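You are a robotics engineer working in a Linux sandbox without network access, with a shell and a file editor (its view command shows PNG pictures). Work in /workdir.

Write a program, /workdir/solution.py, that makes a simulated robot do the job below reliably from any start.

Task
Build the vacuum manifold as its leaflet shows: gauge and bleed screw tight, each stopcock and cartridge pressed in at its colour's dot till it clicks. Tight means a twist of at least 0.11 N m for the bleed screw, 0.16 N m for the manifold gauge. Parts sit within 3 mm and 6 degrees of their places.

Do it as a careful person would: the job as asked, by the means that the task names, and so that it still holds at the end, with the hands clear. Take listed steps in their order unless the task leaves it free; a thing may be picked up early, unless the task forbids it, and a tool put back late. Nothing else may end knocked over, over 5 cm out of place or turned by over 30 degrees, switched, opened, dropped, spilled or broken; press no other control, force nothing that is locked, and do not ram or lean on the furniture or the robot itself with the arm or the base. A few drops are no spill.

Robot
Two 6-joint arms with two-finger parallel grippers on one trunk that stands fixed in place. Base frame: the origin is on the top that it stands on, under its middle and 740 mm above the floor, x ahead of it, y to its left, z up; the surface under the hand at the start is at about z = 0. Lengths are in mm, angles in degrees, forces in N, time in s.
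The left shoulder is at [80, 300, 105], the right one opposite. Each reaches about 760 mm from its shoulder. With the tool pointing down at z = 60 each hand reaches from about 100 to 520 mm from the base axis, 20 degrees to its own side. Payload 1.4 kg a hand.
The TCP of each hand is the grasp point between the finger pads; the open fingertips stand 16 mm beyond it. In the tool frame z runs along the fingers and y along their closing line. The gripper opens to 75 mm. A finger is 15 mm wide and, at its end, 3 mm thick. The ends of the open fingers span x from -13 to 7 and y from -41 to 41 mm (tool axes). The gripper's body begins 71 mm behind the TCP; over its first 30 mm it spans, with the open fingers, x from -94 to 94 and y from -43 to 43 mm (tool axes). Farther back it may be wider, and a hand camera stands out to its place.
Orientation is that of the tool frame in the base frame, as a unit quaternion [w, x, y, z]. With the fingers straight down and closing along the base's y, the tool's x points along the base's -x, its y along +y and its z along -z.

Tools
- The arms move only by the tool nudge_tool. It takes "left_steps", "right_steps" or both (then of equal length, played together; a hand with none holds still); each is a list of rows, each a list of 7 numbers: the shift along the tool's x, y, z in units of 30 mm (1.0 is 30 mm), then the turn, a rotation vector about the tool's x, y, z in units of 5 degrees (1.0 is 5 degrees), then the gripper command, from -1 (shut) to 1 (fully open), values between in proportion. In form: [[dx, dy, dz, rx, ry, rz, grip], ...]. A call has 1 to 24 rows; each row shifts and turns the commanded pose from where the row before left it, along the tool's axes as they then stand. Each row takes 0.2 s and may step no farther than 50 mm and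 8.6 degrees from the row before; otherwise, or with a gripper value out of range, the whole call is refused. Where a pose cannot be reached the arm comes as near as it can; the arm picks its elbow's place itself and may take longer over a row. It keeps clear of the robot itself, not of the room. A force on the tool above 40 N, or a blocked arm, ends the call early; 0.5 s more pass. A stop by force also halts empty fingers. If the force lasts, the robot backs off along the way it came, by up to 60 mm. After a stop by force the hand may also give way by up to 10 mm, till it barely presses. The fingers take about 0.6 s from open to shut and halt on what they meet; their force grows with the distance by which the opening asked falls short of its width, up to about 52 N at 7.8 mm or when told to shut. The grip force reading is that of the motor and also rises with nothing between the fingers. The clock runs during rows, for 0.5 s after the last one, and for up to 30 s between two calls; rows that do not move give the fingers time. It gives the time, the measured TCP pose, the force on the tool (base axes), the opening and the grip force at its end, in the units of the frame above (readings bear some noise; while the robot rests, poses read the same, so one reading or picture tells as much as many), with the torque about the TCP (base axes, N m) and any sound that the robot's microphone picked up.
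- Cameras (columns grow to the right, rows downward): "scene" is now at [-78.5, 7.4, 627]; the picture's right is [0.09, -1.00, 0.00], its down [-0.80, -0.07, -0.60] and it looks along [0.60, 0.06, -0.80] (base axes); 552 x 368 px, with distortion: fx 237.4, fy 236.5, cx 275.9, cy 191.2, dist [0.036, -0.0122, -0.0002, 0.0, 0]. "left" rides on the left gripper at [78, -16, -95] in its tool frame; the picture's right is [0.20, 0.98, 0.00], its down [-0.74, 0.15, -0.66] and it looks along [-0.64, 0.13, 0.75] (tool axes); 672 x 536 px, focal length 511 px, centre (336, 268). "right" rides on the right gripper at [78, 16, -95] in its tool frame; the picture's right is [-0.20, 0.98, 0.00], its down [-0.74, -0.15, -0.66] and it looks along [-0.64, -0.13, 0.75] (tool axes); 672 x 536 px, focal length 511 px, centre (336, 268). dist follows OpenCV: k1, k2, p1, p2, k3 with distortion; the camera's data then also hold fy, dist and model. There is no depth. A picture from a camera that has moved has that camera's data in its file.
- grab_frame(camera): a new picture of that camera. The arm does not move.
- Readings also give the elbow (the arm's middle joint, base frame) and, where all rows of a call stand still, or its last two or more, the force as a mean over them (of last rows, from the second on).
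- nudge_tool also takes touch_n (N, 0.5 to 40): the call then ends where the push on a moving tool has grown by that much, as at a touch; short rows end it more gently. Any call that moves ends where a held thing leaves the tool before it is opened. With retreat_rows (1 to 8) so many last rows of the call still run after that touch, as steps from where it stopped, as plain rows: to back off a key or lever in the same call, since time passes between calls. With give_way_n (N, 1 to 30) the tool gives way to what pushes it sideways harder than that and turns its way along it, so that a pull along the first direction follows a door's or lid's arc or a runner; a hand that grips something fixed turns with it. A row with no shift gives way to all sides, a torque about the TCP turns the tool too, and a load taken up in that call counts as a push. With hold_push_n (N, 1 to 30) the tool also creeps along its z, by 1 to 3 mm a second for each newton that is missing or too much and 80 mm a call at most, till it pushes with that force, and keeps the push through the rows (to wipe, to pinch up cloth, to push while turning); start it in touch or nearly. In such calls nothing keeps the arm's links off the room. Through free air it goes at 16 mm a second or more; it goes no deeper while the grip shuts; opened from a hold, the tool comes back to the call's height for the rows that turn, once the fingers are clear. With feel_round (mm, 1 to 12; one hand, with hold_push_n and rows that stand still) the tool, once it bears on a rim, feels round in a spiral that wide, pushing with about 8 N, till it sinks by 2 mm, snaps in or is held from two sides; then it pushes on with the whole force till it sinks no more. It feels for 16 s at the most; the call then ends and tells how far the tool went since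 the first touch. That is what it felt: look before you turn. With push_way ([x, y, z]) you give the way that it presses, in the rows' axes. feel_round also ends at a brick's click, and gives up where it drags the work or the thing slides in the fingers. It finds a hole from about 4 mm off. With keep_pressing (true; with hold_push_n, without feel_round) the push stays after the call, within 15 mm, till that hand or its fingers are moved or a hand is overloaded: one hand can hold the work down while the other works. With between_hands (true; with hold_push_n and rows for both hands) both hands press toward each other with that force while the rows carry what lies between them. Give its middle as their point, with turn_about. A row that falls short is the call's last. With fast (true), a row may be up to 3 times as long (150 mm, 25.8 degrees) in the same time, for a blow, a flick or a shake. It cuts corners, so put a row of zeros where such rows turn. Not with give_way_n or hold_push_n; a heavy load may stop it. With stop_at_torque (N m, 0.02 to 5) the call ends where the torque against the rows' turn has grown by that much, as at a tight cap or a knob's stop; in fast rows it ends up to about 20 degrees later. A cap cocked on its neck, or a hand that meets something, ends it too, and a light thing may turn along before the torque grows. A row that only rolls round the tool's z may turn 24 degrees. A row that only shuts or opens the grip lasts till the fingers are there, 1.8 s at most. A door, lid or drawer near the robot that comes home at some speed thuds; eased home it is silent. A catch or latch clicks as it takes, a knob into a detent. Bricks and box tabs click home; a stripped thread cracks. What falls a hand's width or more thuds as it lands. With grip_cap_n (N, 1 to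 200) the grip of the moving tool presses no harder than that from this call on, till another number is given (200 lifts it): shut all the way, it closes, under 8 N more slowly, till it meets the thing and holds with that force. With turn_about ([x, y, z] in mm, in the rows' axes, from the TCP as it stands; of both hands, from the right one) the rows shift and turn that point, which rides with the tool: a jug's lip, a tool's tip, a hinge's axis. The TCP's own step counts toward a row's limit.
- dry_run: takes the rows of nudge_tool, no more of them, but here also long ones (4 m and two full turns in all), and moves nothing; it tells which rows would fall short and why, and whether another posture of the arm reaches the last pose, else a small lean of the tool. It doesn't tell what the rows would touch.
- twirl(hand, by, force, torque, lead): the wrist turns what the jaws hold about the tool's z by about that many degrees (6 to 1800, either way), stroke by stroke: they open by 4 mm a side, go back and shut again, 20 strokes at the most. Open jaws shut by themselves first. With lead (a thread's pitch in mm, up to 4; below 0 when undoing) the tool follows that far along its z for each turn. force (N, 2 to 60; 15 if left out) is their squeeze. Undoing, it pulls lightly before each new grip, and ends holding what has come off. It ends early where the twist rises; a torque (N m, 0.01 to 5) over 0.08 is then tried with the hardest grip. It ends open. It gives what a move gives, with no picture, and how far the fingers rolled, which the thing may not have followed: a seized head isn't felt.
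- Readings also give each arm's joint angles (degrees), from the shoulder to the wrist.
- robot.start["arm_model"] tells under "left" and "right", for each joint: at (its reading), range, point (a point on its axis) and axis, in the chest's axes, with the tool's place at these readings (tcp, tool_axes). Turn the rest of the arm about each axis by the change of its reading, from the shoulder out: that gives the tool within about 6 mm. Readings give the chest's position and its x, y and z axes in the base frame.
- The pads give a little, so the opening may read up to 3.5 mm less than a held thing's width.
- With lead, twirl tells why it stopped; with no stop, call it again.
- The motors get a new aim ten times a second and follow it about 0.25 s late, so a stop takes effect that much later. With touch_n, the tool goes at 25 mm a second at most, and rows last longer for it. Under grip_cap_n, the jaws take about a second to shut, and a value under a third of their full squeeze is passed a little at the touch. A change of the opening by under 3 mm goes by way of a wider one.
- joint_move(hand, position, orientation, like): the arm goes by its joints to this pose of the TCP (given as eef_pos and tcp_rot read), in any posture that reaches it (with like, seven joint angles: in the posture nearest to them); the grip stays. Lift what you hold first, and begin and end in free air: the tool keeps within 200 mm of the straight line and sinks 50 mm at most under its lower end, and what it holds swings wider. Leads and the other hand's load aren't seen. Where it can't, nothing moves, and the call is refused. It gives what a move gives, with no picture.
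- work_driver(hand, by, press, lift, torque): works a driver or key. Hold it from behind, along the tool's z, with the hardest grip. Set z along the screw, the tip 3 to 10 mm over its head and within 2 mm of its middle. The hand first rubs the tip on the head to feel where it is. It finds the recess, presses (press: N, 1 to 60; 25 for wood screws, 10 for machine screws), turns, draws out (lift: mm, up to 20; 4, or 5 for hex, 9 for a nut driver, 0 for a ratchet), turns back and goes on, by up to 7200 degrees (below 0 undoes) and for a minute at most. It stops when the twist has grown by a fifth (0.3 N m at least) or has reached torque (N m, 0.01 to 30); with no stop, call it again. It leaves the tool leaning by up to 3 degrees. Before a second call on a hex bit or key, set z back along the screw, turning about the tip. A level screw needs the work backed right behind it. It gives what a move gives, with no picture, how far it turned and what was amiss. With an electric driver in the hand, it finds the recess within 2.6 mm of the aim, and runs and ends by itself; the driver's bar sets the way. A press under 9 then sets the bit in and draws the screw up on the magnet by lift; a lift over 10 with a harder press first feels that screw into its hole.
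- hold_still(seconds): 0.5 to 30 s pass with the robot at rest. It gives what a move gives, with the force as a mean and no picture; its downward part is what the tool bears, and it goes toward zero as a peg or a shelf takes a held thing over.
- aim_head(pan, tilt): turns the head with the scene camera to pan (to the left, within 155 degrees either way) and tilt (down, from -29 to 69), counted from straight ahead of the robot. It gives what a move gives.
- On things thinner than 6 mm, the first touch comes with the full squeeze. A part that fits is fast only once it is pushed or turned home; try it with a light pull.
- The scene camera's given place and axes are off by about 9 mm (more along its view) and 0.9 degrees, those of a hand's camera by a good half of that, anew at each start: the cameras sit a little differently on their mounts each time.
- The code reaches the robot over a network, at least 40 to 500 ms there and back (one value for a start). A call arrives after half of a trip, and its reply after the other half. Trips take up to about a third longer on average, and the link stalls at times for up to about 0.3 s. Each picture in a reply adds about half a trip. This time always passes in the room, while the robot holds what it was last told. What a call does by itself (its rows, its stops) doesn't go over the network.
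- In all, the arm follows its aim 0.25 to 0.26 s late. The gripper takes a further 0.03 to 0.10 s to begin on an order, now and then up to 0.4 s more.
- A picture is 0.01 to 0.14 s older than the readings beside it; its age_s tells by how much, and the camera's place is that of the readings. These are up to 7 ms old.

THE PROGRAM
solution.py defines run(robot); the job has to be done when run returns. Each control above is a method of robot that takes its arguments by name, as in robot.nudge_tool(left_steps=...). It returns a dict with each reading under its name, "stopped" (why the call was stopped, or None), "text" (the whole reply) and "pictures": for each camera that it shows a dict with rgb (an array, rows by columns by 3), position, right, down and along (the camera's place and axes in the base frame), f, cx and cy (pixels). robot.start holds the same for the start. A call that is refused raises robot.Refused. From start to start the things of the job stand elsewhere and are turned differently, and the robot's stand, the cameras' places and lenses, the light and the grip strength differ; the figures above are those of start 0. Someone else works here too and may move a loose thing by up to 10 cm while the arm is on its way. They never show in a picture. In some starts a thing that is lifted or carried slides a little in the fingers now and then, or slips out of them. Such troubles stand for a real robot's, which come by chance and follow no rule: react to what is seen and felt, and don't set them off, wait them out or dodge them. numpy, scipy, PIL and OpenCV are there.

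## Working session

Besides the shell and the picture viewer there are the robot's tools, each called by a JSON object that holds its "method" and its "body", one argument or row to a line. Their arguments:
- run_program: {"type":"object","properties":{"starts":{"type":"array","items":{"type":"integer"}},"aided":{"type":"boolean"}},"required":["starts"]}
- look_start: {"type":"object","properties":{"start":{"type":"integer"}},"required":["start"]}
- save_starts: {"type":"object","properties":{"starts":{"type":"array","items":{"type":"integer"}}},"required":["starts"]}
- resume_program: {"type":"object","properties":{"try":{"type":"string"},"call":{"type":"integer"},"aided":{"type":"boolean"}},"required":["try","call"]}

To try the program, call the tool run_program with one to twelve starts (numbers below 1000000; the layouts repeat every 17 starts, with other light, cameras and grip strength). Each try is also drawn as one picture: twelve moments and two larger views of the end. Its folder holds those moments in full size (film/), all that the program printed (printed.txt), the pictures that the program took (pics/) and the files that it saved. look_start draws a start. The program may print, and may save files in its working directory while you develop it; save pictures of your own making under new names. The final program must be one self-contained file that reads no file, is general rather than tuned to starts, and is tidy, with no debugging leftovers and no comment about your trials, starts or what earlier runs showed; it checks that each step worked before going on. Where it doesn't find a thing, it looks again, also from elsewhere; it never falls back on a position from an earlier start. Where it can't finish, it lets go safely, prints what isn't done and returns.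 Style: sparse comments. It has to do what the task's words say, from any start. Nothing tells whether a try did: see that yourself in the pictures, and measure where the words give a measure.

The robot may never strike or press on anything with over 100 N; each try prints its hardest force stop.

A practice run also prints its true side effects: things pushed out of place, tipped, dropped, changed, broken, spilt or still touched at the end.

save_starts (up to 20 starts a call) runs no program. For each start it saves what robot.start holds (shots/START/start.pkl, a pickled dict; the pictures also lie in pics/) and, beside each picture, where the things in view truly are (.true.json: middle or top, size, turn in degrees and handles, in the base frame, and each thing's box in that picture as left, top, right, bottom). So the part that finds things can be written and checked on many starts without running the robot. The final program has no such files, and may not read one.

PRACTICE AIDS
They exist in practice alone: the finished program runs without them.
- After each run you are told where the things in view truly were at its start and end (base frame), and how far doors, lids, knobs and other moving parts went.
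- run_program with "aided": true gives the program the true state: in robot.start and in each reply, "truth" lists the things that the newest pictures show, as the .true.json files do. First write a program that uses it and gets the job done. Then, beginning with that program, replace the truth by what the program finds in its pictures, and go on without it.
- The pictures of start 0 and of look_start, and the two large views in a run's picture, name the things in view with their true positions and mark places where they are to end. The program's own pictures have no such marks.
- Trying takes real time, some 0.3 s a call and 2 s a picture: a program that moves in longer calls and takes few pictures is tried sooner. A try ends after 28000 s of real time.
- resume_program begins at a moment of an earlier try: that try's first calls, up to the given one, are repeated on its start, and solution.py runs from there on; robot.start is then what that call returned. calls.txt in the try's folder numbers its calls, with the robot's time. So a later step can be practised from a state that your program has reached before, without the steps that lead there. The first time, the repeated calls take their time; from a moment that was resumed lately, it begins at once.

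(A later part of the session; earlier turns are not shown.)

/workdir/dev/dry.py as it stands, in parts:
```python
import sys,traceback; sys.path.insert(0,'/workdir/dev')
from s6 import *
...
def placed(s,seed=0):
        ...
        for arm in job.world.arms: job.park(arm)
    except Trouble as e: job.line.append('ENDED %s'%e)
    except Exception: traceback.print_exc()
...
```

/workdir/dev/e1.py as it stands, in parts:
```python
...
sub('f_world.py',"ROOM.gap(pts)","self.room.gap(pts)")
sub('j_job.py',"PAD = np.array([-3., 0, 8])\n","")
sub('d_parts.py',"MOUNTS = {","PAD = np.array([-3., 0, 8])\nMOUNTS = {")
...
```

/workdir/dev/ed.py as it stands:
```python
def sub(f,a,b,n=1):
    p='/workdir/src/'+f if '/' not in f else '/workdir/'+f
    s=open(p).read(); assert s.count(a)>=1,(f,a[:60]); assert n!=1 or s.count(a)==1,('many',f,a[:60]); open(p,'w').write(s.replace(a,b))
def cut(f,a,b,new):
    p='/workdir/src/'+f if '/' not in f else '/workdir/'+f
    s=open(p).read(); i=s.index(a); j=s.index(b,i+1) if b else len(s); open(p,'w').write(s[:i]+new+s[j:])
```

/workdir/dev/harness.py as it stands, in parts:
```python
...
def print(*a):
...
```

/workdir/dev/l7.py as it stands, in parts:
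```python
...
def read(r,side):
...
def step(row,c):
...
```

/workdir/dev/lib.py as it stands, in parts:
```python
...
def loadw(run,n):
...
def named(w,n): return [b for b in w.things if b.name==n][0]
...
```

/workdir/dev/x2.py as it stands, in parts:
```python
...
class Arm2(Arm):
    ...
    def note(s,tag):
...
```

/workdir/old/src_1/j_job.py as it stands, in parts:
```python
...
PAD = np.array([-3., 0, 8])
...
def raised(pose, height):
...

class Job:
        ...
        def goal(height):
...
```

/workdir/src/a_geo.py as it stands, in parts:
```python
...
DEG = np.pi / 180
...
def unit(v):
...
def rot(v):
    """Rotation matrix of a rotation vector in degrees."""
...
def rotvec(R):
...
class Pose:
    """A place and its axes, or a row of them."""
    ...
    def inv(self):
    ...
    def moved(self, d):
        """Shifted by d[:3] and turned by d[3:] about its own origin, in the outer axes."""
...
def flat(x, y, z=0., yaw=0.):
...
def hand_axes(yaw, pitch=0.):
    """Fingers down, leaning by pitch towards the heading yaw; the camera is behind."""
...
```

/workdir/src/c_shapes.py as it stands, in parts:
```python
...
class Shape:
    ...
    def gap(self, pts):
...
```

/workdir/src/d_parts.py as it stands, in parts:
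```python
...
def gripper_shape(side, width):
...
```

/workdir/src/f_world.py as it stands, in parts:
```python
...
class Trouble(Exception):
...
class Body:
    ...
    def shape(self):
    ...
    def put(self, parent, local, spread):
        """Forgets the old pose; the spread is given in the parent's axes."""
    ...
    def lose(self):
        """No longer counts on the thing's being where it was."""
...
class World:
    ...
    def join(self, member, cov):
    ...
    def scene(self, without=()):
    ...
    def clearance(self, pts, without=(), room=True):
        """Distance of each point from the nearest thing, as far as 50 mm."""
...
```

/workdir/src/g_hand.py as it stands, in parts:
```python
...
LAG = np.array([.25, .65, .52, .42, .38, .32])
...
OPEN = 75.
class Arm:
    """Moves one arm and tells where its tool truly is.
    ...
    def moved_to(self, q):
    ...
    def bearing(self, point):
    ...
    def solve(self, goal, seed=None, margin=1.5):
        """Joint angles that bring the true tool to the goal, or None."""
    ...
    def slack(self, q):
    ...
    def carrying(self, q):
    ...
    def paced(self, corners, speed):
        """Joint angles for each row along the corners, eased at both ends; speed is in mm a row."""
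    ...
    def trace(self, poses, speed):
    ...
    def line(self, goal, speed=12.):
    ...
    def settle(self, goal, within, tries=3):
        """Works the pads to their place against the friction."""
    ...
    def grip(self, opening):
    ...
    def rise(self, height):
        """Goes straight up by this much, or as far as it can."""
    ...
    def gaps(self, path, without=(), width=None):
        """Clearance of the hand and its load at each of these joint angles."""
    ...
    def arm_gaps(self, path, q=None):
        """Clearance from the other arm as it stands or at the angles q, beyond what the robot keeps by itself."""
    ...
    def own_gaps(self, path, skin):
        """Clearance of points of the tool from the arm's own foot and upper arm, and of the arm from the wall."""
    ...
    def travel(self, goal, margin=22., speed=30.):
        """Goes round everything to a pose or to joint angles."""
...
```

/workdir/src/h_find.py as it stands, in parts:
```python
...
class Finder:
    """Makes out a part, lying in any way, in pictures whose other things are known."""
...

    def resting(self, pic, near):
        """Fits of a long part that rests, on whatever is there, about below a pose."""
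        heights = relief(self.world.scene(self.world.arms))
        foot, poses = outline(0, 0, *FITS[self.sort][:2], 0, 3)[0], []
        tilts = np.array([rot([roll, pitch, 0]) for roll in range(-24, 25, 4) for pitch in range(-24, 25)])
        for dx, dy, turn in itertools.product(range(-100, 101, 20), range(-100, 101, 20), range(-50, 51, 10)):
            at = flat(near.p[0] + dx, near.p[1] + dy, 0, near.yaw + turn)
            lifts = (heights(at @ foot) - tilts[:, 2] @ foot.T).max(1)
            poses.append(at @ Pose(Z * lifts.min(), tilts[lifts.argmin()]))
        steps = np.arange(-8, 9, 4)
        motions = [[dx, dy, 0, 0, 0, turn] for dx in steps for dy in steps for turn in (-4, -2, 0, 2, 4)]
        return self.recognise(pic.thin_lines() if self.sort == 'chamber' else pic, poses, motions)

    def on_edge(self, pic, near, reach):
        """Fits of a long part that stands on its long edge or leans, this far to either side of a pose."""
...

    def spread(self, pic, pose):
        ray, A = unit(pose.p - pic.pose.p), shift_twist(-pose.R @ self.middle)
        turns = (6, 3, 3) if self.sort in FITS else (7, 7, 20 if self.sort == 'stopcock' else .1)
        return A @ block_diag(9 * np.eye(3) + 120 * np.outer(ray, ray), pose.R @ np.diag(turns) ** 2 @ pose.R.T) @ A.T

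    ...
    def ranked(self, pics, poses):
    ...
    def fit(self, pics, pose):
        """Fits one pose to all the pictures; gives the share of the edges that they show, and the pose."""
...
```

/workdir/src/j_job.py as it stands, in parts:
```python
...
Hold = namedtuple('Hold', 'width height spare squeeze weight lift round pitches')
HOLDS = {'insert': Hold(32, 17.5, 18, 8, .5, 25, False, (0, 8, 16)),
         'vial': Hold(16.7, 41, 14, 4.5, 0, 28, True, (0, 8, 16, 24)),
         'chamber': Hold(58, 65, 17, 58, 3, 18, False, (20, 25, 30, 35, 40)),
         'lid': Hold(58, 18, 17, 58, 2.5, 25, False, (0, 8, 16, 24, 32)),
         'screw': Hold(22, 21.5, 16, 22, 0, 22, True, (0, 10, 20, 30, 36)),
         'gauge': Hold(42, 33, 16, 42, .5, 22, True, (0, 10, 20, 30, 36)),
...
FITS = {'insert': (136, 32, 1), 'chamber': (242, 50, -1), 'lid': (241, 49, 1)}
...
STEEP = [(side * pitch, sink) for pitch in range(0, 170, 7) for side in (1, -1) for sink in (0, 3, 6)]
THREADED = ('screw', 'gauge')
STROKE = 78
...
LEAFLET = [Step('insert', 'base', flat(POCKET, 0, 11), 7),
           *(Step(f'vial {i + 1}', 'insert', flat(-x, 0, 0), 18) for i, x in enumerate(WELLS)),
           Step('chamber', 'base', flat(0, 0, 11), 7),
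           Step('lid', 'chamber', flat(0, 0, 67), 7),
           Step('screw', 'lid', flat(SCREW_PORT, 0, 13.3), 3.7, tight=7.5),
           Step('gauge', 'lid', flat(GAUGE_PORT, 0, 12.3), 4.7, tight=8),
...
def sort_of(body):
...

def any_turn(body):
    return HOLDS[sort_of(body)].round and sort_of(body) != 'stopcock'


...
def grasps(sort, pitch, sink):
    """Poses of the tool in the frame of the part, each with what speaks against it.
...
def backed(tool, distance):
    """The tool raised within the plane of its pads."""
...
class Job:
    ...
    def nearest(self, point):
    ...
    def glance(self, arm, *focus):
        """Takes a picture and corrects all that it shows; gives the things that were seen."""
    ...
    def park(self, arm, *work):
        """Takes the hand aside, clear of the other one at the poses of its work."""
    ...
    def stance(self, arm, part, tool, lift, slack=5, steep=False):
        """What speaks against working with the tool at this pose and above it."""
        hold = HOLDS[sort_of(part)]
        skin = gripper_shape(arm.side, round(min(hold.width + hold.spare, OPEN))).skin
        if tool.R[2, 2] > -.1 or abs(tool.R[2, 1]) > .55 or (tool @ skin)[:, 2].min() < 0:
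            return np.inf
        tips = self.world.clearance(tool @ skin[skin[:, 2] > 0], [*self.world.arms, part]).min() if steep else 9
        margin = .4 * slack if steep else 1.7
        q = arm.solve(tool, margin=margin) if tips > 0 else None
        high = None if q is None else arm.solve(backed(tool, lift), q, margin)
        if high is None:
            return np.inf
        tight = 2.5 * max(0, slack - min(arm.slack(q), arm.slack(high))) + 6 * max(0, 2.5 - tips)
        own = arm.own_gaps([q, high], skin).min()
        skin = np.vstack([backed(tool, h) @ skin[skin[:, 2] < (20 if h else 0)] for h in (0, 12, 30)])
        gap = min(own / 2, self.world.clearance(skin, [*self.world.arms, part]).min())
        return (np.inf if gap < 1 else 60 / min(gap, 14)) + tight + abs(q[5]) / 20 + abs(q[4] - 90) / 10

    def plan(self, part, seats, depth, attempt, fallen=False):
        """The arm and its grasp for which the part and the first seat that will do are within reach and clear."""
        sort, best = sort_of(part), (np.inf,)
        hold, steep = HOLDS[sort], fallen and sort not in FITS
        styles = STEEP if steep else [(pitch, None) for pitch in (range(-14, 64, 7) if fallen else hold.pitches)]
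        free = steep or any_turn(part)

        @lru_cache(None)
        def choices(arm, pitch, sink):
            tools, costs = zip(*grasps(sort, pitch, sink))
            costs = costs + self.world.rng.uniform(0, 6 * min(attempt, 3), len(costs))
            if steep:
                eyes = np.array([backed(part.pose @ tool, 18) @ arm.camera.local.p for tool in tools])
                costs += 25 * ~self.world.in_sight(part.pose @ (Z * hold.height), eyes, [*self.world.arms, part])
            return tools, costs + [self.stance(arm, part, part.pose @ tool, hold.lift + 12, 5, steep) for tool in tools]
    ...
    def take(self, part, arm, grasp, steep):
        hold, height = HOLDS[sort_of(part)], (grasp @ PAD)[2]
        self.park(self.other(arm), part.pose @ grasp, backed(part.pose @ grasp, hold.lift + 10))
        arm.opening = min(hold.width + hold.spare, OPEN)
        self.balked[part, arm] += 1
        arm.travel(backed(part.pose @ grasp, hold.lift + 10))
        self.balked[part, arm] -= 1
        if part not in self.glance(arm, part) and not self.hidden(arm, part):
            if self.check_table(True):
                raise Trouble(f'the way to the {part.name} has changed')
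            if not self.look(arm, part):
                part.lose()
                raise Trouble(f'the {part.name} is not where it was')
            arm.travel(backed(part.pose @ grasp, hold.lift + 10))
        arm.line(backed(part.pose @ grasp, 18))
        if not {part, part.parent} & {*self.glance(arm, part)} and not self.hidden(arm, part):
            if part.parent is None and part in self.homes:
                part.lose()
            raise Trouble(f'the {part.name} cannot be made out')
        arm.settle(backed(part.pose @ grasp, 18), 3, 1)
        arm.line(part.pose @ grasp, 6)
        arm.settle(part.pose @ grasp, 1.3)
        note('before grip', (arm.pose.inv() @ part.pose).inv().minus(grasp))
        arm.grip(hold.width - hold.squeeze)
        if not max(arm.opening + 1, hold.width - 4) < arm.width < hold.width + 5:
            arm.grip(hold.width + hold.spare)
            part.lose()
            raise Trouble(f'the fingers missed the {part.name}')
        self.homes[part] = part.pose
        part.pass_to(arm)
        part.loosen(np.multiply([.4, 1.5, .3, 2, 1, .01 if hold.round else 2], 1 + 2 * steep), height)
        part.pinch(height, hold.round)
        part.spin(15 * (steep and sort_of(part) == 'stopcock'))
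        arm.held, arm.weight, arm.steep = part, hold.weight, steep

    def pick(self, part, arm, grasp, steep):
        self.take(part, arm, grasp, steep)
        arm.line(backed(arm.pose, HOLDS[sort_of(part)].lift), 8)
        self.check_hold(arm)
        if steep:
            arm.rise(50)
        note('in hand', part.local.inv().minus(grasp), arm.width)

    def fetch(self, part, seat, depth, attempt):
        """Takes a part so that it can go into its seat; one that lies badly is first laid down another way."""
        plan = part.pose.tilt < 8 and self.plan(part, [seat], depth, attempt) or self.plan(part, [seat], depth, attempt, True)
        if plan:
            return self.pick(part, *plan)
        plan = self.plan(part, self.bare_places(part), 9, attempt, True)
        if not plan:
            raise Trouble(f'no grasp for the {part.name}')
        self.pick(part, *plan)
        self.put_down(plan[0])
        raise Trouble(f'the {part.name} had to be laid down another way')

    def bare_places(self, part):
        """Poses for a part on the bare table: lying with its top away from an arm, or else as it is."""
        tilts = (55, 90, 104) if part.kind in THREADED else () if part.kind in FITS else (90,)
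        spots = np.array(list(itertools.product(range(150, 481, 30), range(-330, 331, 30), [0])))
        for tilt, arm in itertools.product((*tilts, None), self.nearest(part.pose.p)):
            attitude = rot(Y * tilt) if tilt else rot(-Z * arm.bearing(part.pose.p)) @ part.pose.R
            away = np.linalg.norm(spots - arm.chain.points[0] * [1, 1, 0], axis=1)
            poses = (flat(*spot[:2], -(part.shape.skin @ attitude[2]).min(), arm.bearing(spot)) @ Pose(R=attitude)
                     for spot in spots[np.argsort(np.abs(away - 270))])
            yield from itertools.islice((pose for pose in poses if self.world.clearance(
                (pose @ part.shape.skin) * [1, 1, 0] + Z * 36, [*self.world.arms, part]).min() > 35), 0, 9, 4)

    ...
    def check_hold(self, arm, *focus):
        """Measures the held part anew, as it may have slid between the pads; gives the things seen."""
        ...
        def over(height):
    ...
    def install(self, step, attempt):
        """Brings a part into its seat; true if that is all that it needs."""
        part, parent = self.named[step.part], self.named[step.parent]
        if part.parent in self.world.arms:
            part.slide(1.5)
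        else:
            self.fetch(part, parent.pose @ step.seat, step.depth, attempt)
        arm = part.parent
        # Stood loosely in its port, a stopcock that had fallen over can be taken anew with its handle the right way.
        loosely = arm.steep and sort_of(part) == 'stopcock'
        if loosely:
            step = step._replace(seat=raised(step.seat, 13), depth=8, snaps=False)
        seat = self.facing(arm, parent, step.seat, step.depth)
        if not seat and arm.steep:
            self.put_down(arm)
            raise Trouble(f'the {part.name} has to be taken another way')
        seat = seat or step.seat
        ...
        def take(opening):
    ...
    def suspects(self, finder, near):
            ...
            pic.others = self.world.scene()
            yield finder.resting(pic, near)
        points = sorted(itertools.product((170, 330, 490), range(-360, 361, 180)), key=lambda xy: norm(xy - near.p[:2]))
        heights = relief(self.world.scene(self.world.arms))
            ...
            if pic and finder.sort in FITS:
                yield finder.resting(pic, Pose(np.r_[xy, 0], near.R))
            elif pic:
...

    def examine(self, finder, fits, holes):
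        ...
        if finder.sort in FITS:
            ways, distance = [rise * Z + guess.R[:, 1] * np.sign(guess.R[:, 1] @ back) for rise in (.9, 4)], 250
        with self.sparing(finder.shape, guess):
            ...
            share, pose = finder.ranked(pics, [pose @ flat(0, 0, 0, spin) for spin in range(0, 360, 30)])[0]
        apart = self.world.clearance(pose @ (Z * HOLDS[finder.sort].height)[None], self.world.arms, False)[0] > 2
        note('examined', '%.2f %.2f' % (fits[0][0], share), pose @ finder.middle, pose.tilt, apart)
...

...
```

```bash
cd /workdir; cat > /tmp/e.py <<'E'
import sys; sys.path.insert(0,'/workdir/dev')
from ed import *
J='j_job.py'
sub(J,"""         'screw': Hold(""","""         'edge': Hold(17, 18, 11, 17, 2.5, 40, False, ()),
         'screw': Hold(""")
sub(J,'''def any_turn(body):''','''def overturned(body):
    """By how many quarter turns about its length a fallen lid lies rolled over."""
    return round(np.arctan2(*body.pose.R[2, 1:]) / DEG / 90) if body.kind == 'lid' and body.parent is None else 0


def hold_of(body):
    return HOLDS['edge' if overturned(body) % 2 else sort_of(body)]


def any_turn(body):''')
sub(J,'''        hold = HOLDS[sort_of(part)]
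        skin =''','''        hold = hold_of(part)
        skin =''')
sub(J,'''hold, steep = HOLDS[sort], fallen''','''hold, steep = hold_of(part), fallen''')
sub(J,'''            tools, costs = zip(*grasps(sort, pitch, sink))
''','''            tools, costs = zip(*((ROLLED[overturned(part)] @ tool, cost) for tool, cost in grasps(sort, pitch, sink)))
''')
sub(J,'''THREADED =''','''# What turns a grasp of the lid into one of its upper side when it has rolled by none to three quarter turns.
ROLLED = [Pose(at, rot(X * -90 * i)) for i, at in enumerate(((0, 0, 0), (0, 0, 8.5), (0, 0, 24.5), (0, 0, 8.5)))]
THREADED =''')
sub(J,'''        hold, height = HOLDS[sort_of(part)], (grasp @ PAD)[2]
        self.park(''','''        hold = hold_of(part)
        self.park(''')
sub(J,'''        arm.settle(backed(part.pose @ grasp, 18), 3, 1)
        arm.line(part.pose @ grasp, 6)
''','''        arm.settle(backed(part.pose @ grasp, 18), 3, 1)
        self.close_on(part, arm, grasp, steep)
        self.homes[part] = part.pose

    @staticmethod
    def close_on(part, arm, grasp, steep):
        hold, height = hold_of(part), (grasp @ PAD)[2]
        arm.line(part.pose @ grasp, 6)
''')
sub(J,'''            arm.grip(hold.width + hold.spare)
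            part.lose()
            raise Trouble(f'the fingers missed the {part.name}')
        self.homes[part] = part.pose
''','''            arm.grip(hold.width + hold.spare)
            if not isinstance(part.parent, Arm):
                part.lose()
            raise Trouble(f'the fingers missed the {part.name}')
''')
sub(J,'''        self.take(part, arm, grasp, steep)
        arm.line(backed(arm.pose, HOLDS[sort_of(part)].lift), 8)''','''        lift = hold_of(part).lift
        self.take(part, arm, grasp, steep)
        arm.line(backed(arm.pose, lift), 8)''')
sub(J,'''        plan = part.pose.tilt < 8 and''','''        seat = part.pose if overturned(part) else seat
        plan = part.pose.tilt < 8 and''')
sub(J,'''    def bare_places(self''','''    def meeting(self, arm, seat, depth):
        """Where to hold the lid out, and the grasp with which the other hand can take it on to its seat."""
        part, other, ways = arm.held, self.other(arm), {}
        skin = gripper_shape(other.side, round(OPEN)).skin
        for heading, along in itertools.product((0, 180), range(-50, 51, 25)):
            grasp = Pose([along, 0, HOLDS['lid'].height - 1] - hand_axes(heading) @ PAD, hand_axes(heading))
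            apart = arm.shape.gap(part.local @ grasp @ skin).min()
            cost = self.stance(other, part, seat @ grasp, depth + 21, 9) + abs(along) / 4 - apart if apart > 12 else np.inf
            for spin, lean in itertools.product(range(0, 360, 30), (90, 65, 40)) if cost < np.inf else ():
                pose = Pose([330, 0, 290], rot(X * lean * arm.sign) @ rot(Z * spin))
                stops = [(hand, hand.solve(pose @ tool, margin=8)) for hand, tool
                         in ((arm, part.local.inv()), (other, grasp), (other, raised(grasp, 50)))]
                if all(q is not None for _, q in stops):
                    ways[pose, grasp] = cost - min(hand.slack(q) for hand, q in stops)
        if not ways:
            raise Trouble(f'no way to hand the {part.name} over')
        note('meeting', min(ways.values()), *[v for p in min(ways, key=ways.get) for v in (p.p, rotvec(p.R))])
        return min(ways, key=ways.get)

    def hand_over(self, arm, seat, depth):
        """Passes a lid that was taken from below or by its edge to the other hand."""
        part, other = arm.held, self.other(arm)
        pose, grasp = self.meeting(arm, seat, depth)
        self.park(other, pose @ part.local.inv())
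        arm.travel(pose @ part.local.inv())
        self.check_hold(arm)
        other.opening = OPEN
        other.travel(part.pose @ raised(grasp, 50))
        try:
            for height in (30, 18):
                if part not in self.glance(other, part):
                    raise Trouble(f'the {other.side} hand cannot make out the {part.name}')
                other.line(part.pose @ raised(grasp, height), 8)
            self.close_on(part, other, grasp, False)
        except Trouble:
            other.line(other.pose @ Pose(-Z * 45))
            raise
        arm.held, arm.weight = None, 0.
        arm.grip(arm.width + 20)
        arm.line(arm.pose @ Pose(-Z * 45))
        self.check_hold(other)

    def bare_places(self''')
sub(J,'''            attitude = rot(Y * tilt) if tilt else rot(-Z * arm.bearing(part.pose.p)) @ part.pose.R
''','''            attitude = rot(Y * tilt) if tilt else rot(-Z * arm.bearing(rest.p)) @ rest.R
''')
sub(J,'''        for tilt, arm in itertools.product((*tilts, None)''','''        rest = self.homes[part] if part.kind in FITS and part.parent in self.world.arms else part.pose
        for tilt, arm in itertools.product((*tilts, None)''')
sub(J,'''        arm = part.parent
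        # Stood''','''        if part.kind == 'lid' and part.local.tilt < 108:
            self.hand_over(part.parent, parent.pose @ step.seat, step.depth)
        arm = part.parent
        # Stood''')
sub(J,'''            yield finder.resting(pic, near)
''','''            yield from finder.fallen(pic, near)
''')
sub(J,'''                yield finder.resting(pic, Pose(np.r_[xy, 0], near.R))''','''                yield from finder.fallen(pic, Pose(np.r_[xy, 0], near.R))''')
sub('h_find.py','''    def resting(self''','''    def fallen(self, pic, near):
        yield self.resting(pic, near)
        if self.sort == 'lid':
            yield self.on_edge(pic, near, 100)

    def resting(self''')
sub('h_find.py','''    def spread(self''','''    def rolled_over(self, pics, near):
        """The best fit of a lid that lies on its back or stands on its edge about where it seemed to be upright."""
        poses = [flat(*pose.p[:2], 17, pose.yaw) @ Pose(R=rot(X * 180)) for pose in near]
        poses += [pose @ ROLLED[2] for pose in near] + [pose for pic in pics for _, pose in self.on_edge(pic, near[0], 40)[:6]]
        for _ in range(2):
            share, pose = (fits := self.ranked(pics, poses))[0]
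            poses = [self.grounded(pics[0], pose) for _, pose in fits[:6]]
        return share, poses[0]

    def grounded(self, pic, pose):
        """The pose moved along the line of sight till the part is on the table, unless it is well above it."""
        low, ray = (pose @ self.shape.skin)[:, 2].min(), unit(pose.p - pic.pose.p)
        return pose.moved(-ray * low / ray[2]) if low < 6 else pose

    def spread(self''')
sub(J,'''ways, distance = [rise * Z + guess.R[:, 1] * np.sign(guess.R[:, 1] @ back) for rise in (.9, 4)], 250''',
'''across = np.cross(Z, guess.R[:, 0])
            ways, distance = [Z + across * np.sign(across @ back) * lean for lean in (1.1, 0)], 250''')
sub(J,'''        apart = self.world.clearance(pose @ (Z''','''        if finder.sort == 'lid' and (share < finder.shape.need + .2 or pose.tilt > 35):
            share, pose = max((share, pose), finder.rolled_over(pics, [guess, pose]), key=lambda fit: fit[0] - .1 * (fit[1] is pose and pose.tilt > 35))
        apart = self.world.clearance(pose @ (Z''')
E
python /tmp/e.py; grep -h "examined" runs/0{19,20,21,22,23}*/notes.txt | wc -l; for r in runs/0{1,2}*; do awk -v r=$r '/^==/{k=$2} /examined|FOUND/{if(k=="lid")print r,$0}' $r/notes.txt 2>/dev/null; done | grep -v "start83\|start106" | cut -c1-150
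```

```text
104
runs/023_start81   [183] examined 0.77 0.94 [348.3   9.8  12.5] 4.7 True
runs/023_start81   [184] FOUND [348.  10.  10.] 5 true ([347.0, 7.0, 10.0], 5)grep: runs/021*/notes.txt: No such file or directory
```

```bash
cd /workdir; cat > /tmp/e.py <<'E'
import sys; sys.path.insert(0,'/workdir/dev')
from ed import *
J='j_job.py'
cut(J,'# What turns a grasp of the lid','THREADED =','ON_BACK = Pose(Z * 24, rot(X * 180))  # turns the lid over so that its plate stays in place\n')
sub(J,'''            tools, costs = zip(*((ROLLED[overturned(part)] @ tool, cost) for tool, cost in grasps(sort, pitch, sink)))
''','''            tools, costs = zip(*((side @ tool, cost) for side in upper_sides(part) for tool, cost in grasps(sort, pitch, sink)))
''')
sub(J,'''def hold_of(body):''','''def upper_sides(body):
    """What turns the usual grasps of a part into such of the side that is up."""
    turns = overturned(body)
    if turns % 2:
        return [Pose([0, 26 * turns, 8.5], rot(X * (lean - 90 * turns))) @ Pose(-Z * 18) for lean in (0, 14, -14)]
    return [ON_BACK if turns else Pose()]


def hold_of(body):''')
cut('h_find.py','    def rolled_over','    def grounded','''    def any_side(self, pics, near):
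        """The best fit of a lid that may also lie on its back or stand on its edge, about where the poses have it."""
        poses = near + [pose for pic in pics for _, pose in self.on_edge(pic, near[0], 40)[:6]]
        for _ in range(2):
            fits = self.ranked(pics, poses + [pose @ ON_BACK for pose in poses])
            fits.sort(key=lambda fit: -fit[0] - .15 * (fit[1].tilt < 35))  # upright, it has to show its dots as well
            poses = [self.grounded(pics[0], pose) for _, pose in fits[:6]]
        return fits[0][0], poses[0]

''')
cut(J,"        if finder.sort == 'lid' and (share","        apart = self.world.clearance(pose @ (Z","""        if finder.sort == 'lid' and (share < .85 or pose.tilt > 35):
            share, pose = finder.any_side(pics, [guess, pose])
""")
E
python /tmp/e.py; cat > dev/v2.py <<'E'
from lib import *
def P(n):
    w,p=loadw('024_start106',n); p.pose=p.camera.pose; p.others=w.scene(); return w,p
w,h=P(225); lid=[m for m in w.members if getattr(m,'name','')=='lid'][0]
f=Finder(w,lid); B=named(w,'base').pose
def show(t,s,p):
    l=B.inv()@p; print(t,'  %.2f'%s,l@(Z*12),'yaw %.0f roll %.0f pitch %.0f'%(l.yaw,np.arctan2(l.R[2,1],l.R[2,2])/DEG,l.R[2,0]/DEG),flush=True)
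g=f.resting(h,lid.pose)[0][1]
for pair,at in(((231,234),None),((425,428),None),((237,242),None),((250,254),(314,-263,90)),((282,285),(396,294,10)),((338,341),(370,-287,65)),((362,365),(327,63,76)),((374,377),(587,243,0)),((438,441),(335,102,50)),((471,474),(351,130,57)),((328,331),(290,-54,0))):
    pics=[P(n)[1] for n in pair]; t=time.time(); gg=g if at is None else flat(*at,-90)
    s,p=f.fit(pics,gg); show('%s'%(pair,),*f.any_side(pics,[gg,p]))
print(time.time()-t)
E
cat > dev/dry3.py <<'E'
from dry import *
_co=Job.close_on
def co(part,arm,*a):
    arm.want=hold_of(part).width; _co(part,arm,*a)
Job.close_on=staticmethod(co)
def send(s,rows,**k):
    s.moved_to(np.clip(s.aim-s.way*LAG-s.carrying(s.aim),*s.chain.range.T)); s.width=max(getattr(s,'want',0),s.opening); return not k
Arm.send=send
lib.note=lambda *a: print('    ',*a) if a[0] in('route','meeting','plan') and os.environ.get('V') else 0
for s in eval(sys.argv[1]):
  for name,loc in dict(back=Pose([10,85,17],rot(X*180)),edge=Pose([-20,38.6,29],rot(X*-90)),edge2=Pose([10,62,29],rot(X*90)),nearback=Pose([10,-85,17],rot(X*180))).items():
    job=placed(s); t=time.time(); lib.print=lambda *a: job.line.append('<<%s>>'%a[0])
    for st in LEAFLET[:6]: job.named[st.part].put(job.named[st.parent],st.seat,np.zeros(6))
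    job.named['lid'].local=job.named['base'].pose@loc
    try:
        for arm in job.world.arms: job.park(arm)
        job.install(LEAFLET[6],1)
    except Trouble as e: job.line.append('ENDED %s'%e)
    except Exception: traceback.print_exc()
    print(s,name,'%.0fs'%(time.time()-t),' '.join(job.line),flush=True)
E
(cd dev; OMP_NUM_THREADS=1 python v2.py) & V=1 OMP_NUM_THREADS=1 python dev/dry3.py "[4,0]" > /tmp/d3.txt 2>&1; wait; cat /tmp/d3.txt
```

```text
(231, 234)   0.95 [-17.1   52.67  29.31] yaw -1 roll -91 pitch -0
(425, 428)   0.98 [-21.33  50.76  29.21] yaw -1 roll -89 pitch 0
(237, 242)   0.96 [-19.74  50.6   30.89] yaw -0 roll -92 pitch -1
(250, 254)   0.43 [141.59  24.51  47.53] yaw 0 roll 96 pitch -0
(282, 285)   0.10 [-339.76  105.05   28.2 ] yaw -3 roll -6 pitch 0
(338, 341)   0.08 [237.3   59.19  69.09] yaw 3 roll 16 pitch -11
(362, 365)   0.61 [-112.47   60.93   29.93] yaw -1 roll -75 pitch 0
(374, 377)   0.42 [-278.66  303.12    6.95] yaw 10 roll 178 pitch 0
(438, 441)   0.61 [-114.48   74.06   31.95] yaw 2 roll -48 pitch -3
(471, 474)   0.37 [-116.58   50.5    30.58] yaw -0 roll -91 pitch -1
(328, 331)   0.67 [  0.03 -21.49  12.93] yaw 0 roll 2 pitch -0
18.43243384361267
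4 back 1s ENDED no grasp for the lid
4 edge 5s ENDED no grasp for the lid
     plan left cost 52 [-30.67  32.2    6.95] [ 0.36 -0.91  0.23] False
4 edge2 4s li:lf103 ENDED no way to hand the lid over
4 nearback 1s ENDED no grasp for the lid
0 back 1s ENDED no grasp for the lid
0 edge 6s ENDED no grasp for the lid
     plan right cost 46 [ 5.67 32.2   6.95] [-0.36 -0.91  0.23] False
0 edge2 3s li:rf103 ENDED no way to hand the lid over
0 nearback 1s ENDED no grasp for the lid
```

```bash
cd /workdir; cat > /tmp/e.py <<'E'
import sys; sys.path.insert(0,'/workdir/dev')
from ed import *
J='j_job.py'
sub(J,"""         'edge': Hold(17, 18, 11, 17, 2.5, 40, False, ()),\n""","")
cut(J,'def overturned(body)','def any_turn','')
sub(J,'''        lift = hold_of(part).lift
        self.take(part, arm, grasp, steep)
        arm.line(backed(arm.pose, lift), 8)''','''        self.take(part, arm, grasp, steep)
        arm.line(backed(arm.pose, HOLDS[sort_of(part)].lift), 8)''')
sub(J,'hold, steep = hold_of(part), fallen','hold, steep = HOLDS[sort], fallen')
sub(J,'hold_of(part)','HOLDS[sort_of(part)]',0)
sub(J,'''((side @ tool, cost) for side in upper_sides(part) for tool, cost in grasps(sort, pitch, sink))''','''((side @ tool, cost) for tool, cost in grasps(sort, pitch, sink))''')
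sub(J,'''        free = steep or any_turn(part)
''','''        free, side = steep or any_turn(part), ON_BACK if on_back(part) else Pose()
''')
sub(J,'''def any_turn''','''def on_back(body):
    return body.kind == 'lid' and body.pose.tilt > 90


def any_turn''')
sub(J,'overturned(part) else seat','on_back(part) else seat')
sub(J,'''        plan = self.plan(part, self.bare_places(part), 9, attempt, True)
        if not plan:
''','''        plan = self.plan(part, self.bare_places(part), 9, attempt, True)
        if not plan:
            if part.kind == 'lid':
                self.draw_out(part, attempt)
''')
sub(J,'''    def meeting(self''','''    def draw_out(self, part, attempt):
        """Draws a lid that lies or stands close by the chamber into the open with the tips of the shut fingers."""
        skin, middle = part.pose @ part.shape.skin, part.pose @ (Z * 10)
        out = unit(np.cross(Z, part.pose.R[:, 0]))
        out *= np.sign(out @ (middle - self.named['base'].pose.p))
        section = skin[np.abs(part.shape.skin[:, 0]) < 8]
        edge = section[(section @ (2 * Z - out)).argmax()]
        for behind, lean, arm, heading, pitch in itertools.product(
                (7, 4, 0, -4), (0, 12, 22, 30), self.nearest(edge), (0, 180), (0, 15)):
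            R = rot(np.cross(Z, out) * lean) @ hand_axes(part.pose.yaw + heading, pitch)
            tool = Pose(edge - out * behind - R @ (Z * 16), R)
            path = [raised(tool, 25), *(raised(tool, -5 - attempt % 3).moved(out * way) for way in (0, 25, 50))]
            angles = [arm.solve(pose, margin=3) for pose in [tool, *path]]
            if all(q is not None for q in angles) and arm.gaps(angles[:2], [part], 1).min() > 1.5:
                self.park(self.other(arm), *path)
                arm.opening = 0
                arm.travel(path[0])
                arm.trace(path[1:], 4)
                arm.rise(40)
                part.local = part.pose.moved(out * 50)
                return part.lose()

    def meeting(self''')
sub(J,'''            for spin, lean in itertools.product(range(0, 360, 30), (90, 65, 40)) if cost < np.inf else ():
                pose = Pose([330, 0, 290], rot(X * lean * arm.sign) @ rot(Z * spin))''','''            for spin in range(0, 360, 30) if cost < np.inf else ():
                pose = Pose([330, 0, 290], rot(X * 90 * arm.sign) @ rot(Z * spin))''')
E
python /tmp/e.py; sed -i 's/back=Pose(\[10,85,17\],rot(X\*180))/back=Pose([10,105,17],rot(X*180)),closeback=Pose([10,76,17],rot(X*180)),close=Pose([10,76,0]),lean=Pose([0,29,33],rot(X*-60))@Pose([0,0,0]).moved([0,7,10])/; s/\[10,-85,17\]/[10,-105,17]/' dev/dry3.py; sed -i 's/^lib.note=/_do=Job.draw_out\ndef do_(s,p,a):\n    _do(s,p,a); s.line.append("DREW" if p not in s.world.things else "NODRAW")\nJob.draw_out=do_\nlib.note=/' dev/dry3.py; V=1 OMP_NUM_THREADS=1 python dev/dry3.py "[4,0]"
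```

```text
     plan right cost 21 [ 3. -0. -2.] [0. 0. 1.] False
4 back 1s li:r180
4 closeback 1s DREW ENDED no grasp for the lid
4 close 2s DREW ENDED no grasp for the lid
4 lean 1s DREW ENDED no grasp for the lid
4 edge 0s DREW ENDED no grasp for the lid
4 edge2 1s DREW ENDED no grasp for the lid
     plan left cost 18 [-3.95 -0.   -1.57] [0.12 0.   0.99] False
     route 54 0.0683496718118235
4 nearback 1s li:lf173
     plan right cost 20 [ 2.   -0.   -2.31] [0.12 0.   0.99] False
0 back 0s li:r173
0 closeback 1s DREW ENDED no grasp for the lid
0 close 2s DREW ENDED no grasp for the lid
0 lean 0s DREW ENDED no grasp for the lid
0 edge 0s DREW ENDED no grasp for the lid
0 edge2 0s DREW ENDED no grasp for the lid
     plan left cost 16 [-3. -0. -2.] [0. 0. 1.] False
0 nearback 0s li:l180Traceback (most recent call last):
  File "/workdir/dev/dry3.py", line 21, in <module>
    job.install(LEAFLET[6],1)
    ~~~~~~~~~~~^^^^^^^^^^^^^^
  File "/workdir/src/j_job.py", line 569, in install
    self.fetch(part, parent.pose @ step.seat, step.depth, attempt)
    ~~~~~~~~~~^^^^^^^^^^^^^^^^^^^^^^^^^^^^^^^^^^^^^^^^^^^^^^^^^^^^
  File "/workdir/src/j_job.py", line 333, in fetch
    return self.pick(part, *plan)
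           ~~~~~~~~~^^^^^^^^^^^^^
  File "/workdir/src/j_job.py", line 321, in pick
    self.take(part, arm, grasp, steep)
    ~~~~~~~~~^^^^^^^^^^^^^^^^^^^^^^^^^
  File "/workdir/dev/dry.py", line 20, in pick
    s.wanted=HOLDS[sort_of(part)].width; s.line.append('%s:%s%d'%(''.join(w[:2] if len(part.name.split())==1 else w[0] for w in part.name.split()),arm.side[0]+'!'*steep+'f'*bool(grasp.R[2,0]>.01),np.arccos(-grasp.R[2,2])/DEG+.5)); _pick(s,part,arm,grasp,steep)
                                                                                                                                                                                                                                       ~~~~~^^^^^^^^^^^^^^^^^^^^^^^^
  File "/workdir/src/j_job.py", line 299, in take
    self.close_on(part, arm, grasp, steep)
    ~~~~~~~~~~~~~^^^^^^^^^^^^^^^^^^^^^^^^^
  File "/workdir/dev/dry3.py", line 4, in co
    arm.want=hold_of(part).width; _co(part,arm,*a)
             ^^^^^^^
NameError: name 'hold_of' is not defined
Traceback (most recent call last):
  File "/workdir/dev/dry3.py", line 21, in <module>
    job.install(LEAFLET[6],1)
    ~~~~~~~~~~~^^^^^^^^^^^^^^
  File "/workdir/src/j_job.py", line 569, in install
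    self.fetch(part, parent.pose @ step.seat, step.depth, attempt)
    ~~~~~~~~~~^^^^^^^^^^^^^^^^^^^^^^^^^^^^^^^^^^^^^^^^^^^^^^^^^^^^
  File "/workdir/src/j_job.py", line 333, in fetch
    return self.pick(part, *plan)
           ~~~~~~~~~^^^^^^^^^^^^^
  File "/workdir/src/j_job.py", line 321, in pick
    self.take(part, arm, grasp, steep)
    ~~~~~~~~~^^^^^^^^^^^^^^^^^^^^^^^^^
  File "/workdir/dev/dry.py", line 20, in pick
    s.wanted=HOLDS[sort_of(part)].width; s.line.append('%s:%s%d'%(''.join(w[:2] if len(part.name.split())==1 else w[0] for w in part.name.split()),arm.side[0]+'!'*steep+'f'*bool(grasp.R[2,0]>.01),np.arccos(-grasp.R[2,2])/DEG+.5)); _pick(s,part,arm,grasp,steep)
                                                                                                                                                                                                                                       ~~~~~^^^^^^^^^^^^^^^^^^^^^^^^
  File "/workdir/src/j_job.py", line 299, in take
    self.close_on(part, arm, grasp, steep)
    ~~~~~~~~~~~~~^^^^^^^^^^^^^^^^^^^^^^^^^
  File "/workdir/dev/dry3.py", line 4, in co
    arm.want=hold_of(part).width; _co(part,arm,*a)
             ^^^^^^^
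NameError: name 'hold_of' is not defined
Traceback (most recent call last):
  File "/workdir/dev/dry3.py", line 21, in <module>
    job.install(LEAFLET[6],1)
    ~~~~~~~~~~~^^^^^^^^^^^^^^
  File "/workdir/src/j_job.py", line 569, in install
    self.fetch(part, parent.pose @ step.seat, step.depth, attempt)
    ~~~~~~~~~~^^^^^^^^^^^^^^^^^^^^^^^^^^^^^^^^^^^^^^^^^^^^^^^^^^^^
  File "/workdir/src/j_job.py", line 333, in fetch
    return self.pick(part, *plan)
           ~~~~~~~~~^^^^^^^^^^^^^
  File "/workdir/src/j_job.py", line 321, in pick
    self.take(part, arm, grasp, steep)
    ~~~~~~~~~^^^^^^^^^^^^^^^^^^^^^^^^^
  File "/workdir/dev/dry.py", line 20, in pick
    s.wanted=HOLDS[sort_of(part)].width; s.line.append('%s:%s%d'%(''.join(w[:2] if len(part.name.split())==1 else w[0] for w in part.name.split()),arm.side[0]+'!'*steep+'f'*bool(grasp.R[2,0]>.01),np.arccos(-grasp.R[2,2])/DEG+.5)); _pick(s,part,arm,grasp,steep)
                                                                                                                                                                                                                                       ~~~~~^^^^^^^^^^^^^^^^^^^^^^^^
  File "/workdir/src/j_job.py", line 299, in take
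    self.close_on(part, arm, grasp, steep)
    ~~~~~~~~~~~~~^^^^^^^^^^^^^^^^^^^^^^^^^
  File "/workdir/dev/dry3.py", line 4, in co
    arm.want=hold_of(part).width; _co(part,arm,*a)
             ^^^^^^^
NameError: name 'hold_of' is not defined
Traceback (most recent call last):
  File "/workdir/dev/dry3.py", line 21, in <module>
    job.install(LEAFLET[6],1)
    ~~~~~~~~~~~^^^^^^^^^^^^^^
  File "/workdir/src/j_job.py", line 569, in install
    self.fetch(part, parent.pose @ step.seat, step.depth, attempt)
    ~~~~~~~~~~^^^^^^^^^^^^^^^^^^^^^^^^^^^^^^^^^^^^^^^^^^^^^^^^^^^^
  File "/workdir/src/j_job.py", line 333, in fetch
    return self.pick(part, *plan)
           ~~~~~~~~~^^^^^^^^^^^^^
  File "/workdir/src/j_job.py", line 321, in pick
    self.take(part, arm, grasp, steep)
    ~~~~~~~~~^^^^^^^^^^^^^^^^^^^^^^^^^
  File "/workdir/dev/dry.py", line 20, in pick
    s.wanted=HOLDS[sort_of(part)].width; s.line.append('%s:%s%d'%(''.join(w[:2] if len(part.name.split())==1 else w[0] for w in part.name.split()),arm.side[0]+'!'*steep+'f'*bool(grasp.R[2,0]>.01),np.arccos(-grasp.R[2,2])/DEG+.5)); _pick(s,part,arm,grasp,steep)
                                                                                                                                                                                                                                       ~~~~~^^^^^^^^^^^^^^^^^^^^^^^^
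  File "/workdir/src/j_job.py", line 299, in take
    self.close_on(part, arm, grasp, steep)
    ~~~~~~~~~~~~~^^^^^^^^^^^^^^^^^^^^^^^^^
  File "/workdir/dev/dry3.py", line 4, in co
    arm.want=hold_of(part).width; _co(part,arm,*a)
             ^^^^^^^
NameError: name 'hold_of' is not defined
```

```bash
cd /workdir; cat > /tmp/e.py <<'E'
import sys; sys.path.insert(0,'/workdir/dev')
from ed import *
J='j_job.py'
sub(J,'''                arm.trace(path[1:], 4)
''','''                self.glance(arm, part)
                arm.trace([pose.moved(part.pose @ (Z * 10) - middle) for pose in path[1:]], 4)
''')
sub('dev/dry3.py','hold_of(part)','HOLDS[sort_of(part)]')
E
python /tmp/e.py; sed -i 's/^  for name,loc in dict(\(.*\)).items():/  for name,loc in dict(\1).items():\n    if sys.argv[2:] and name not in sys.argv[2:]: continue/' dev/dry3.py; (V=1 OMP_NUM_THREADS=1 python dev/dry3.py "range(0,8)" back nearback > /tmp/a.txt 2>&1 &  OMP_NUM_THREADS=1 python dev/dry3.py "range(8,17)" > /tmp/b.txt 2>&1; wait); tail -60 /tmp/a.txt | cut -c1-160; grep -v "DREW" /tmp/b.txt | tail -30 | cut -c1-160
```

```text
0 nearback 3s li:l180
     plan right cost 19 [ 2.   -0.   -2.31] [0.12 0.   0.99] False
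1 back 1s li:r173 ENDED no way to hand the lid over
     plan left cost 16 [-3. -0. -2.] [0. 0. 1.] False
     meeting -17.7625635659548 [330.   0. 290.] [   0.   -127.28  127.28] [53. -0. 25.] [180.  -0.   0.]
     route 145 -19.06231269184682
1 nearback 2s li:l180 ENDED no clear way for the left arm
     plan right cost 19 [ 3. -0. -2.] [0. 0. 1.] False
     meeting -18.171986873540302 [330.   0. 290.] [-90.   0.   0.] [-53.   0.  25.] [  0. 180.   0.]
     route 39 2.5
2 back 1s li:r180
     plan right cost 13 [ 3. -0. -2.] [0. 0. 1.] False
     route 70 2.080876076093496
     meeting -18.1755577676345 [330.   0. 290.] [-90.   0.   0.] [-53.   0.  25.] [  0. 180.   0.]
     route 145 -23.901215461746858
2 nearback 2s li:r180 ENDED no clear way for the right arm
     plan right cost 22 [ 3. -0. -2.] [0. 0. 1.] False
3 back 0s li:r180 ENDED no way to hand the lid over
     plan right cost 14 [ 3. -0. -2.] [0. 0. 1.] False
     route 63 2.5
3 nearback 1s li:r180 ENDED no way to hand the lid over
     plan right cost 21 [ 3. -0. -2.] [0. 0. 1.] False
     meeting -2.424088858092926 [330.   0. 290.] [-90.   0.   0.] [-53.   0.  25.] [  0. 180.   0.]
     route 29 1.0739687731124121
4 back 2s li:r180
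     plan left cost 18 [-3.95 -0.   -1.57] [0.12 0.   0.99] False
     route 54 0.0683496718118235
     meeting -15.737519907121623 [330.   0. 290.] [   0.   -127.28  127.28] [53. -0. 25.] [180.  -0.   0.]
     route 145 -8.79450586351247
     route 39 2.5
4 nearback 4s li:lf173
     plan left cost 23 [-4.85 -0.   -1.04] [0.24 0.   0.97] False
     meeting -18.060576794834752 [330.   0. 290.] [90.  0.  0.] [53. -0. 25.] [180.  -0.   0.]
     route 93 4.4080762953099075
     route 44 -0.5243225851975204
5 back 2s li:lf166
     plan right cost 13 [ 3. -0. -2.] [0. 0. 1.] False
     meeting -21.856032940207378 [330.   0. 290.] [-90.   0.   0.] [-53.   0.  25.] [  0. 180.   0.]
     route 145 -12.599942485010388
     route 40 2.5
5 nearback 3s li:r180
     plan left cost 24 [-4.85 -0.   -1.04] [0.24 0.   0.97] False
     meeting -14.330383089135655 [330.   0. 290.] [ 87.75  23.51 -23.51] [53. -0. 25.] [180.  -0.   0.]
     route 93 4.906264886332362
     route 64 2.5
6 back 3s li:lf166
     plan right cost 14 [ 3. -0. -2.] [0. 0. 1.] False
     route 27 -0.8033368085061099
     meeting -4.0002349738407315 [330.   0. 290.] [-90.   0.   0.] [-53.   0.  25.] [  0. 180.   0.]
     route 145 -14.324527853014942
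6 nearback 3s li:r180 ENDED no clear way for the right arm
     plan right cost 22 [ 3.95 -0.   -1.57] [-0.12  0.    0.99] False
     meeting -9.05570061809981 [330.   0. 290.] [-90.   0.   0.] [-53.   0.  25.] [  0. 180.   0.]
     route 44 2.5
7 back 2s li:rf173
     plan left cost 17 [-3. -0. -2.] [0. 0. 1.] False
     meeting -11.324142267480493 [330.   0. 290.] [   0.   -127.28  127.28] [53. -0. 25.] [180.  -0.   0.]
     route 145 -11.130748580604838
     route 40 2.5
7 nearback 4s li:l180
8 back 1s li:rf173 ENDED no way to hand the lid over
8 nearback 1s li:r173 ENDED no way to hand the lid over
9 back 2s li:r180
9 nearback 3s li:lf173
10 back 2s li:l173
10 nearback 4s li:r180 NOWATCH
11 back 2s li:l180
11 nearback 3s li:l180 ENDED no clear way for the left arm
12 back 2s li:r180
12 nearback 3s li:l180 ENDED no clear way for the left arm
13 back 2s li:lf166
13 nearback 4s li:r180
14 back 0s li:r180 ENDED no way to hand the lid over
14 nearback 2s li:l180 ENDED no clear way for the left arm
15 back 1s li:l173 ENDED no way to hand the lid over
15 nearback 4s li:r180 NOWATCH
16 back 1s li:l180 ENDED no way to hand the lid over
16 nearback 3s li:r180
```

```bash
cd /workdir; cat > dev/dry4.py <<'E'
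exec(open('/workdir/dev/dry3.py').read().split('for s in eval')[0])
_r=Arm.route
def r(s,goal,margin):
    try: return _r(s,goal,margin)
    except Blocked:
        path=np.array(s.paced([s.q,goal],40)); skin=s.shape.skin
        if s.held: skin=np.vstack([skin,s.held.local@s.held.shape.skin])
        print('BLOCKED',s.side,bool(s.held),s.q.round(),goal.round(),[f.name for f in traceback.extract_stack()[-4:-1]]); print('   all',s.gaps(path).round()); print('   own',s.own_gaps(path,skin).round()); print('   arm',s.arm_gaps(path).round()); raise
Arm.route=r
_m=Job.meeting
def m(s,arm,seat,depth):
    try: return _m(s,arm,seat,depth)
    except Trouble:
        o=s.other(arm)
        for h in(0,180):
            g=Pose([50,0,17]-hand_axes(h)@PAD,hand_axes(h)); print('stance',s.stance(o,arm.held,seat@g,28,9),arm.shape.gap(arm.held.local@g@o.shape.skin).min())
        for spin in range(0,360,90):
            pose=Pose([330,0,290],rot(X*90*arm.sign)@rot(Z*spin)); print(spin,arm.solve(pose@arm.held.local.inv()),o.solve(pose@g),o.solve(pose@raised(g,50)))
        raise
Job.meeting=m
exec('for s in eval'+open('/workdir/dev/dry3.py').read().split('for s in eval')[1])
E
OMP_NUM_THREADS=1 python dev/dry4.py "[1,2,3,6]" back nearback 2>&1 | cut -c1-220
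```

```text
stance inf 35.09361721486771
stance inf 25.820389077262476
0 [ 34.12 -20.79 138.33 -29.86  39.14 -85.92] [ 21.41  -7.55 127.34 -30.11  23.   -91.75] [ 12.15 -10.88 129.96 -28.71  13.75 -92.37]
90 [ 27.26  -9.72 111.95   0.1   25.32  -9.  ] [ 21.93  -8.54 130.15 -32.07  23.29  -1.58] [ 12.47 -12.   132.83 -30.73  13.83  -2.08]
180 [ 22.88   4.99 117.85 -38.68  13.67  97.35] [ 22.52 -10.71 130.35 -30.71  23.94  89.01] [ 12.82 -14.26 133.12 -29.83  14.25  89.  ]
270 None None None
1 back 1s li:r173 ENDED no way to hand the lid over
BLOCKED left True [ 72.  35.  75.  70.  90. -21.] [ 30. -16. 134. -28.  31. -92.] ['install', 'hand_over', 'travel']
   all [20. 10. -4. -5. -8. -5. -6. -2.  7. 36. 50. 50. 50. 50. 50. 50.]
   own [131. 146. 167. 187. 196. 204. 213. 222. 224. 218. 211. 204. 198. 192. 188. 186.]
   arm [ 60.  58.  61.  72.  89. 110. 113. 122. 139. 163. 191. 217. 243. 266. 278. 285.]
1 nearback 2s li:l180 ENDED no clear way for the left arm
2 back 1s li:r180
BLOCKED right True [ 75.  24.  93.  61.  88. -16.] [ 31. -15. 134. -32.  30. -91.] ['install', 'hand_over', 'travel']
   all [ 19.   8.  -5.  -9. -13. -12.  -7.  -0.   6.  37.  50.  50.  50.  46.  43.  41.]
   own [126. 137. 154. 148. 135. 122. 110.  98.  87.  76.  67.  59.  52.  46.  43.  41.]
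   arm [109. 114. 114. 118. 128. 133. 132. 140. 157. 177. 198. 222. 246. 269. 282. 288.]
2 nearback 3s li:r180 ENDED no clear way for the right arm
stance inf 36.06773708027835
stance inf 26.092134586855053
0 [ 34.03 -23.44 138.94 -35.39  34.17 -90.73] [ 20.63  -2.7  121.98 -26.44  19.48 -83.75] [ 11.94  -5.72 124.7  -25.72  10.78 -84.09]
90 [ 29.05 -16.25 125.16 -29.85  29.05   0.19] [ 21.07  -3.47 124.91 -28.43  19.83   6.11] [ 12.2   -6.6  127.65 -27.51  10.95   5.65]
180 [ 25.49  -5.83 126.69 -42.26  26.01  90.61] [ 21.68  -5.93 125.55 -26.84  20.38  96.36] [ 12.57  -9.19 128.3  -26.    11.27  96.1 ]
270 None None None
3 back 1s li:r180 ENDED no way to hand the lid over
stance inf 36.06387223980032
stance inf 26.089960475969267
0 [ 33.84 -23.48 138.94 -35.39  34.17 -90.73] [ 20.63  -2.7  121.98 -26.44  19.48 -83.75] [ 11.94  -5.72 124.7  -25.72  10.78 -84.09]
90 [ 28.86 -16.29 125.16 -29.85  29.05   0.19] [ 21.07  -3.47 124.91 -28.43  19.83   6.11] [ 12.2   -6.6  127.65 -27.51  10.95   5.65]
180 [ 25.3   -5.87 126.69 -42.26  26.01  90.61] [ 21.68  -5.93 125.55 -26.84  20.38  96.36] [ 12.57  -9.19 128.3  -26.    11.27  96.1 ]
270 None None None
3 nearback 1s li:r180 ENDED no way to hand the lid over
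6 back 2s li:lf166
BLOCKED right True [ 67.  24.  91.  62.  87. -20.] [ 30. -17. 135. -31.  29. -87.] ['install', 'hand_over', 'travel']
   all [ 19.   9.  -3. -10. -13. -11.  -6.  -2.  -2.  20.  50.  50.  50.  50.  50.  50.]
   own [129. 141. 159. 168. 155. 142. 129. 118. 107.  97.  88.  79.  72.  66.  63.  62.]
   arm [111. 114. 123. 135. 150. 158. 158. 165. 181. 200. 219. 241. 265. 281. 292. 297.]
6 nearback 2s li:r180 ENDED no clear way for the right arm
```

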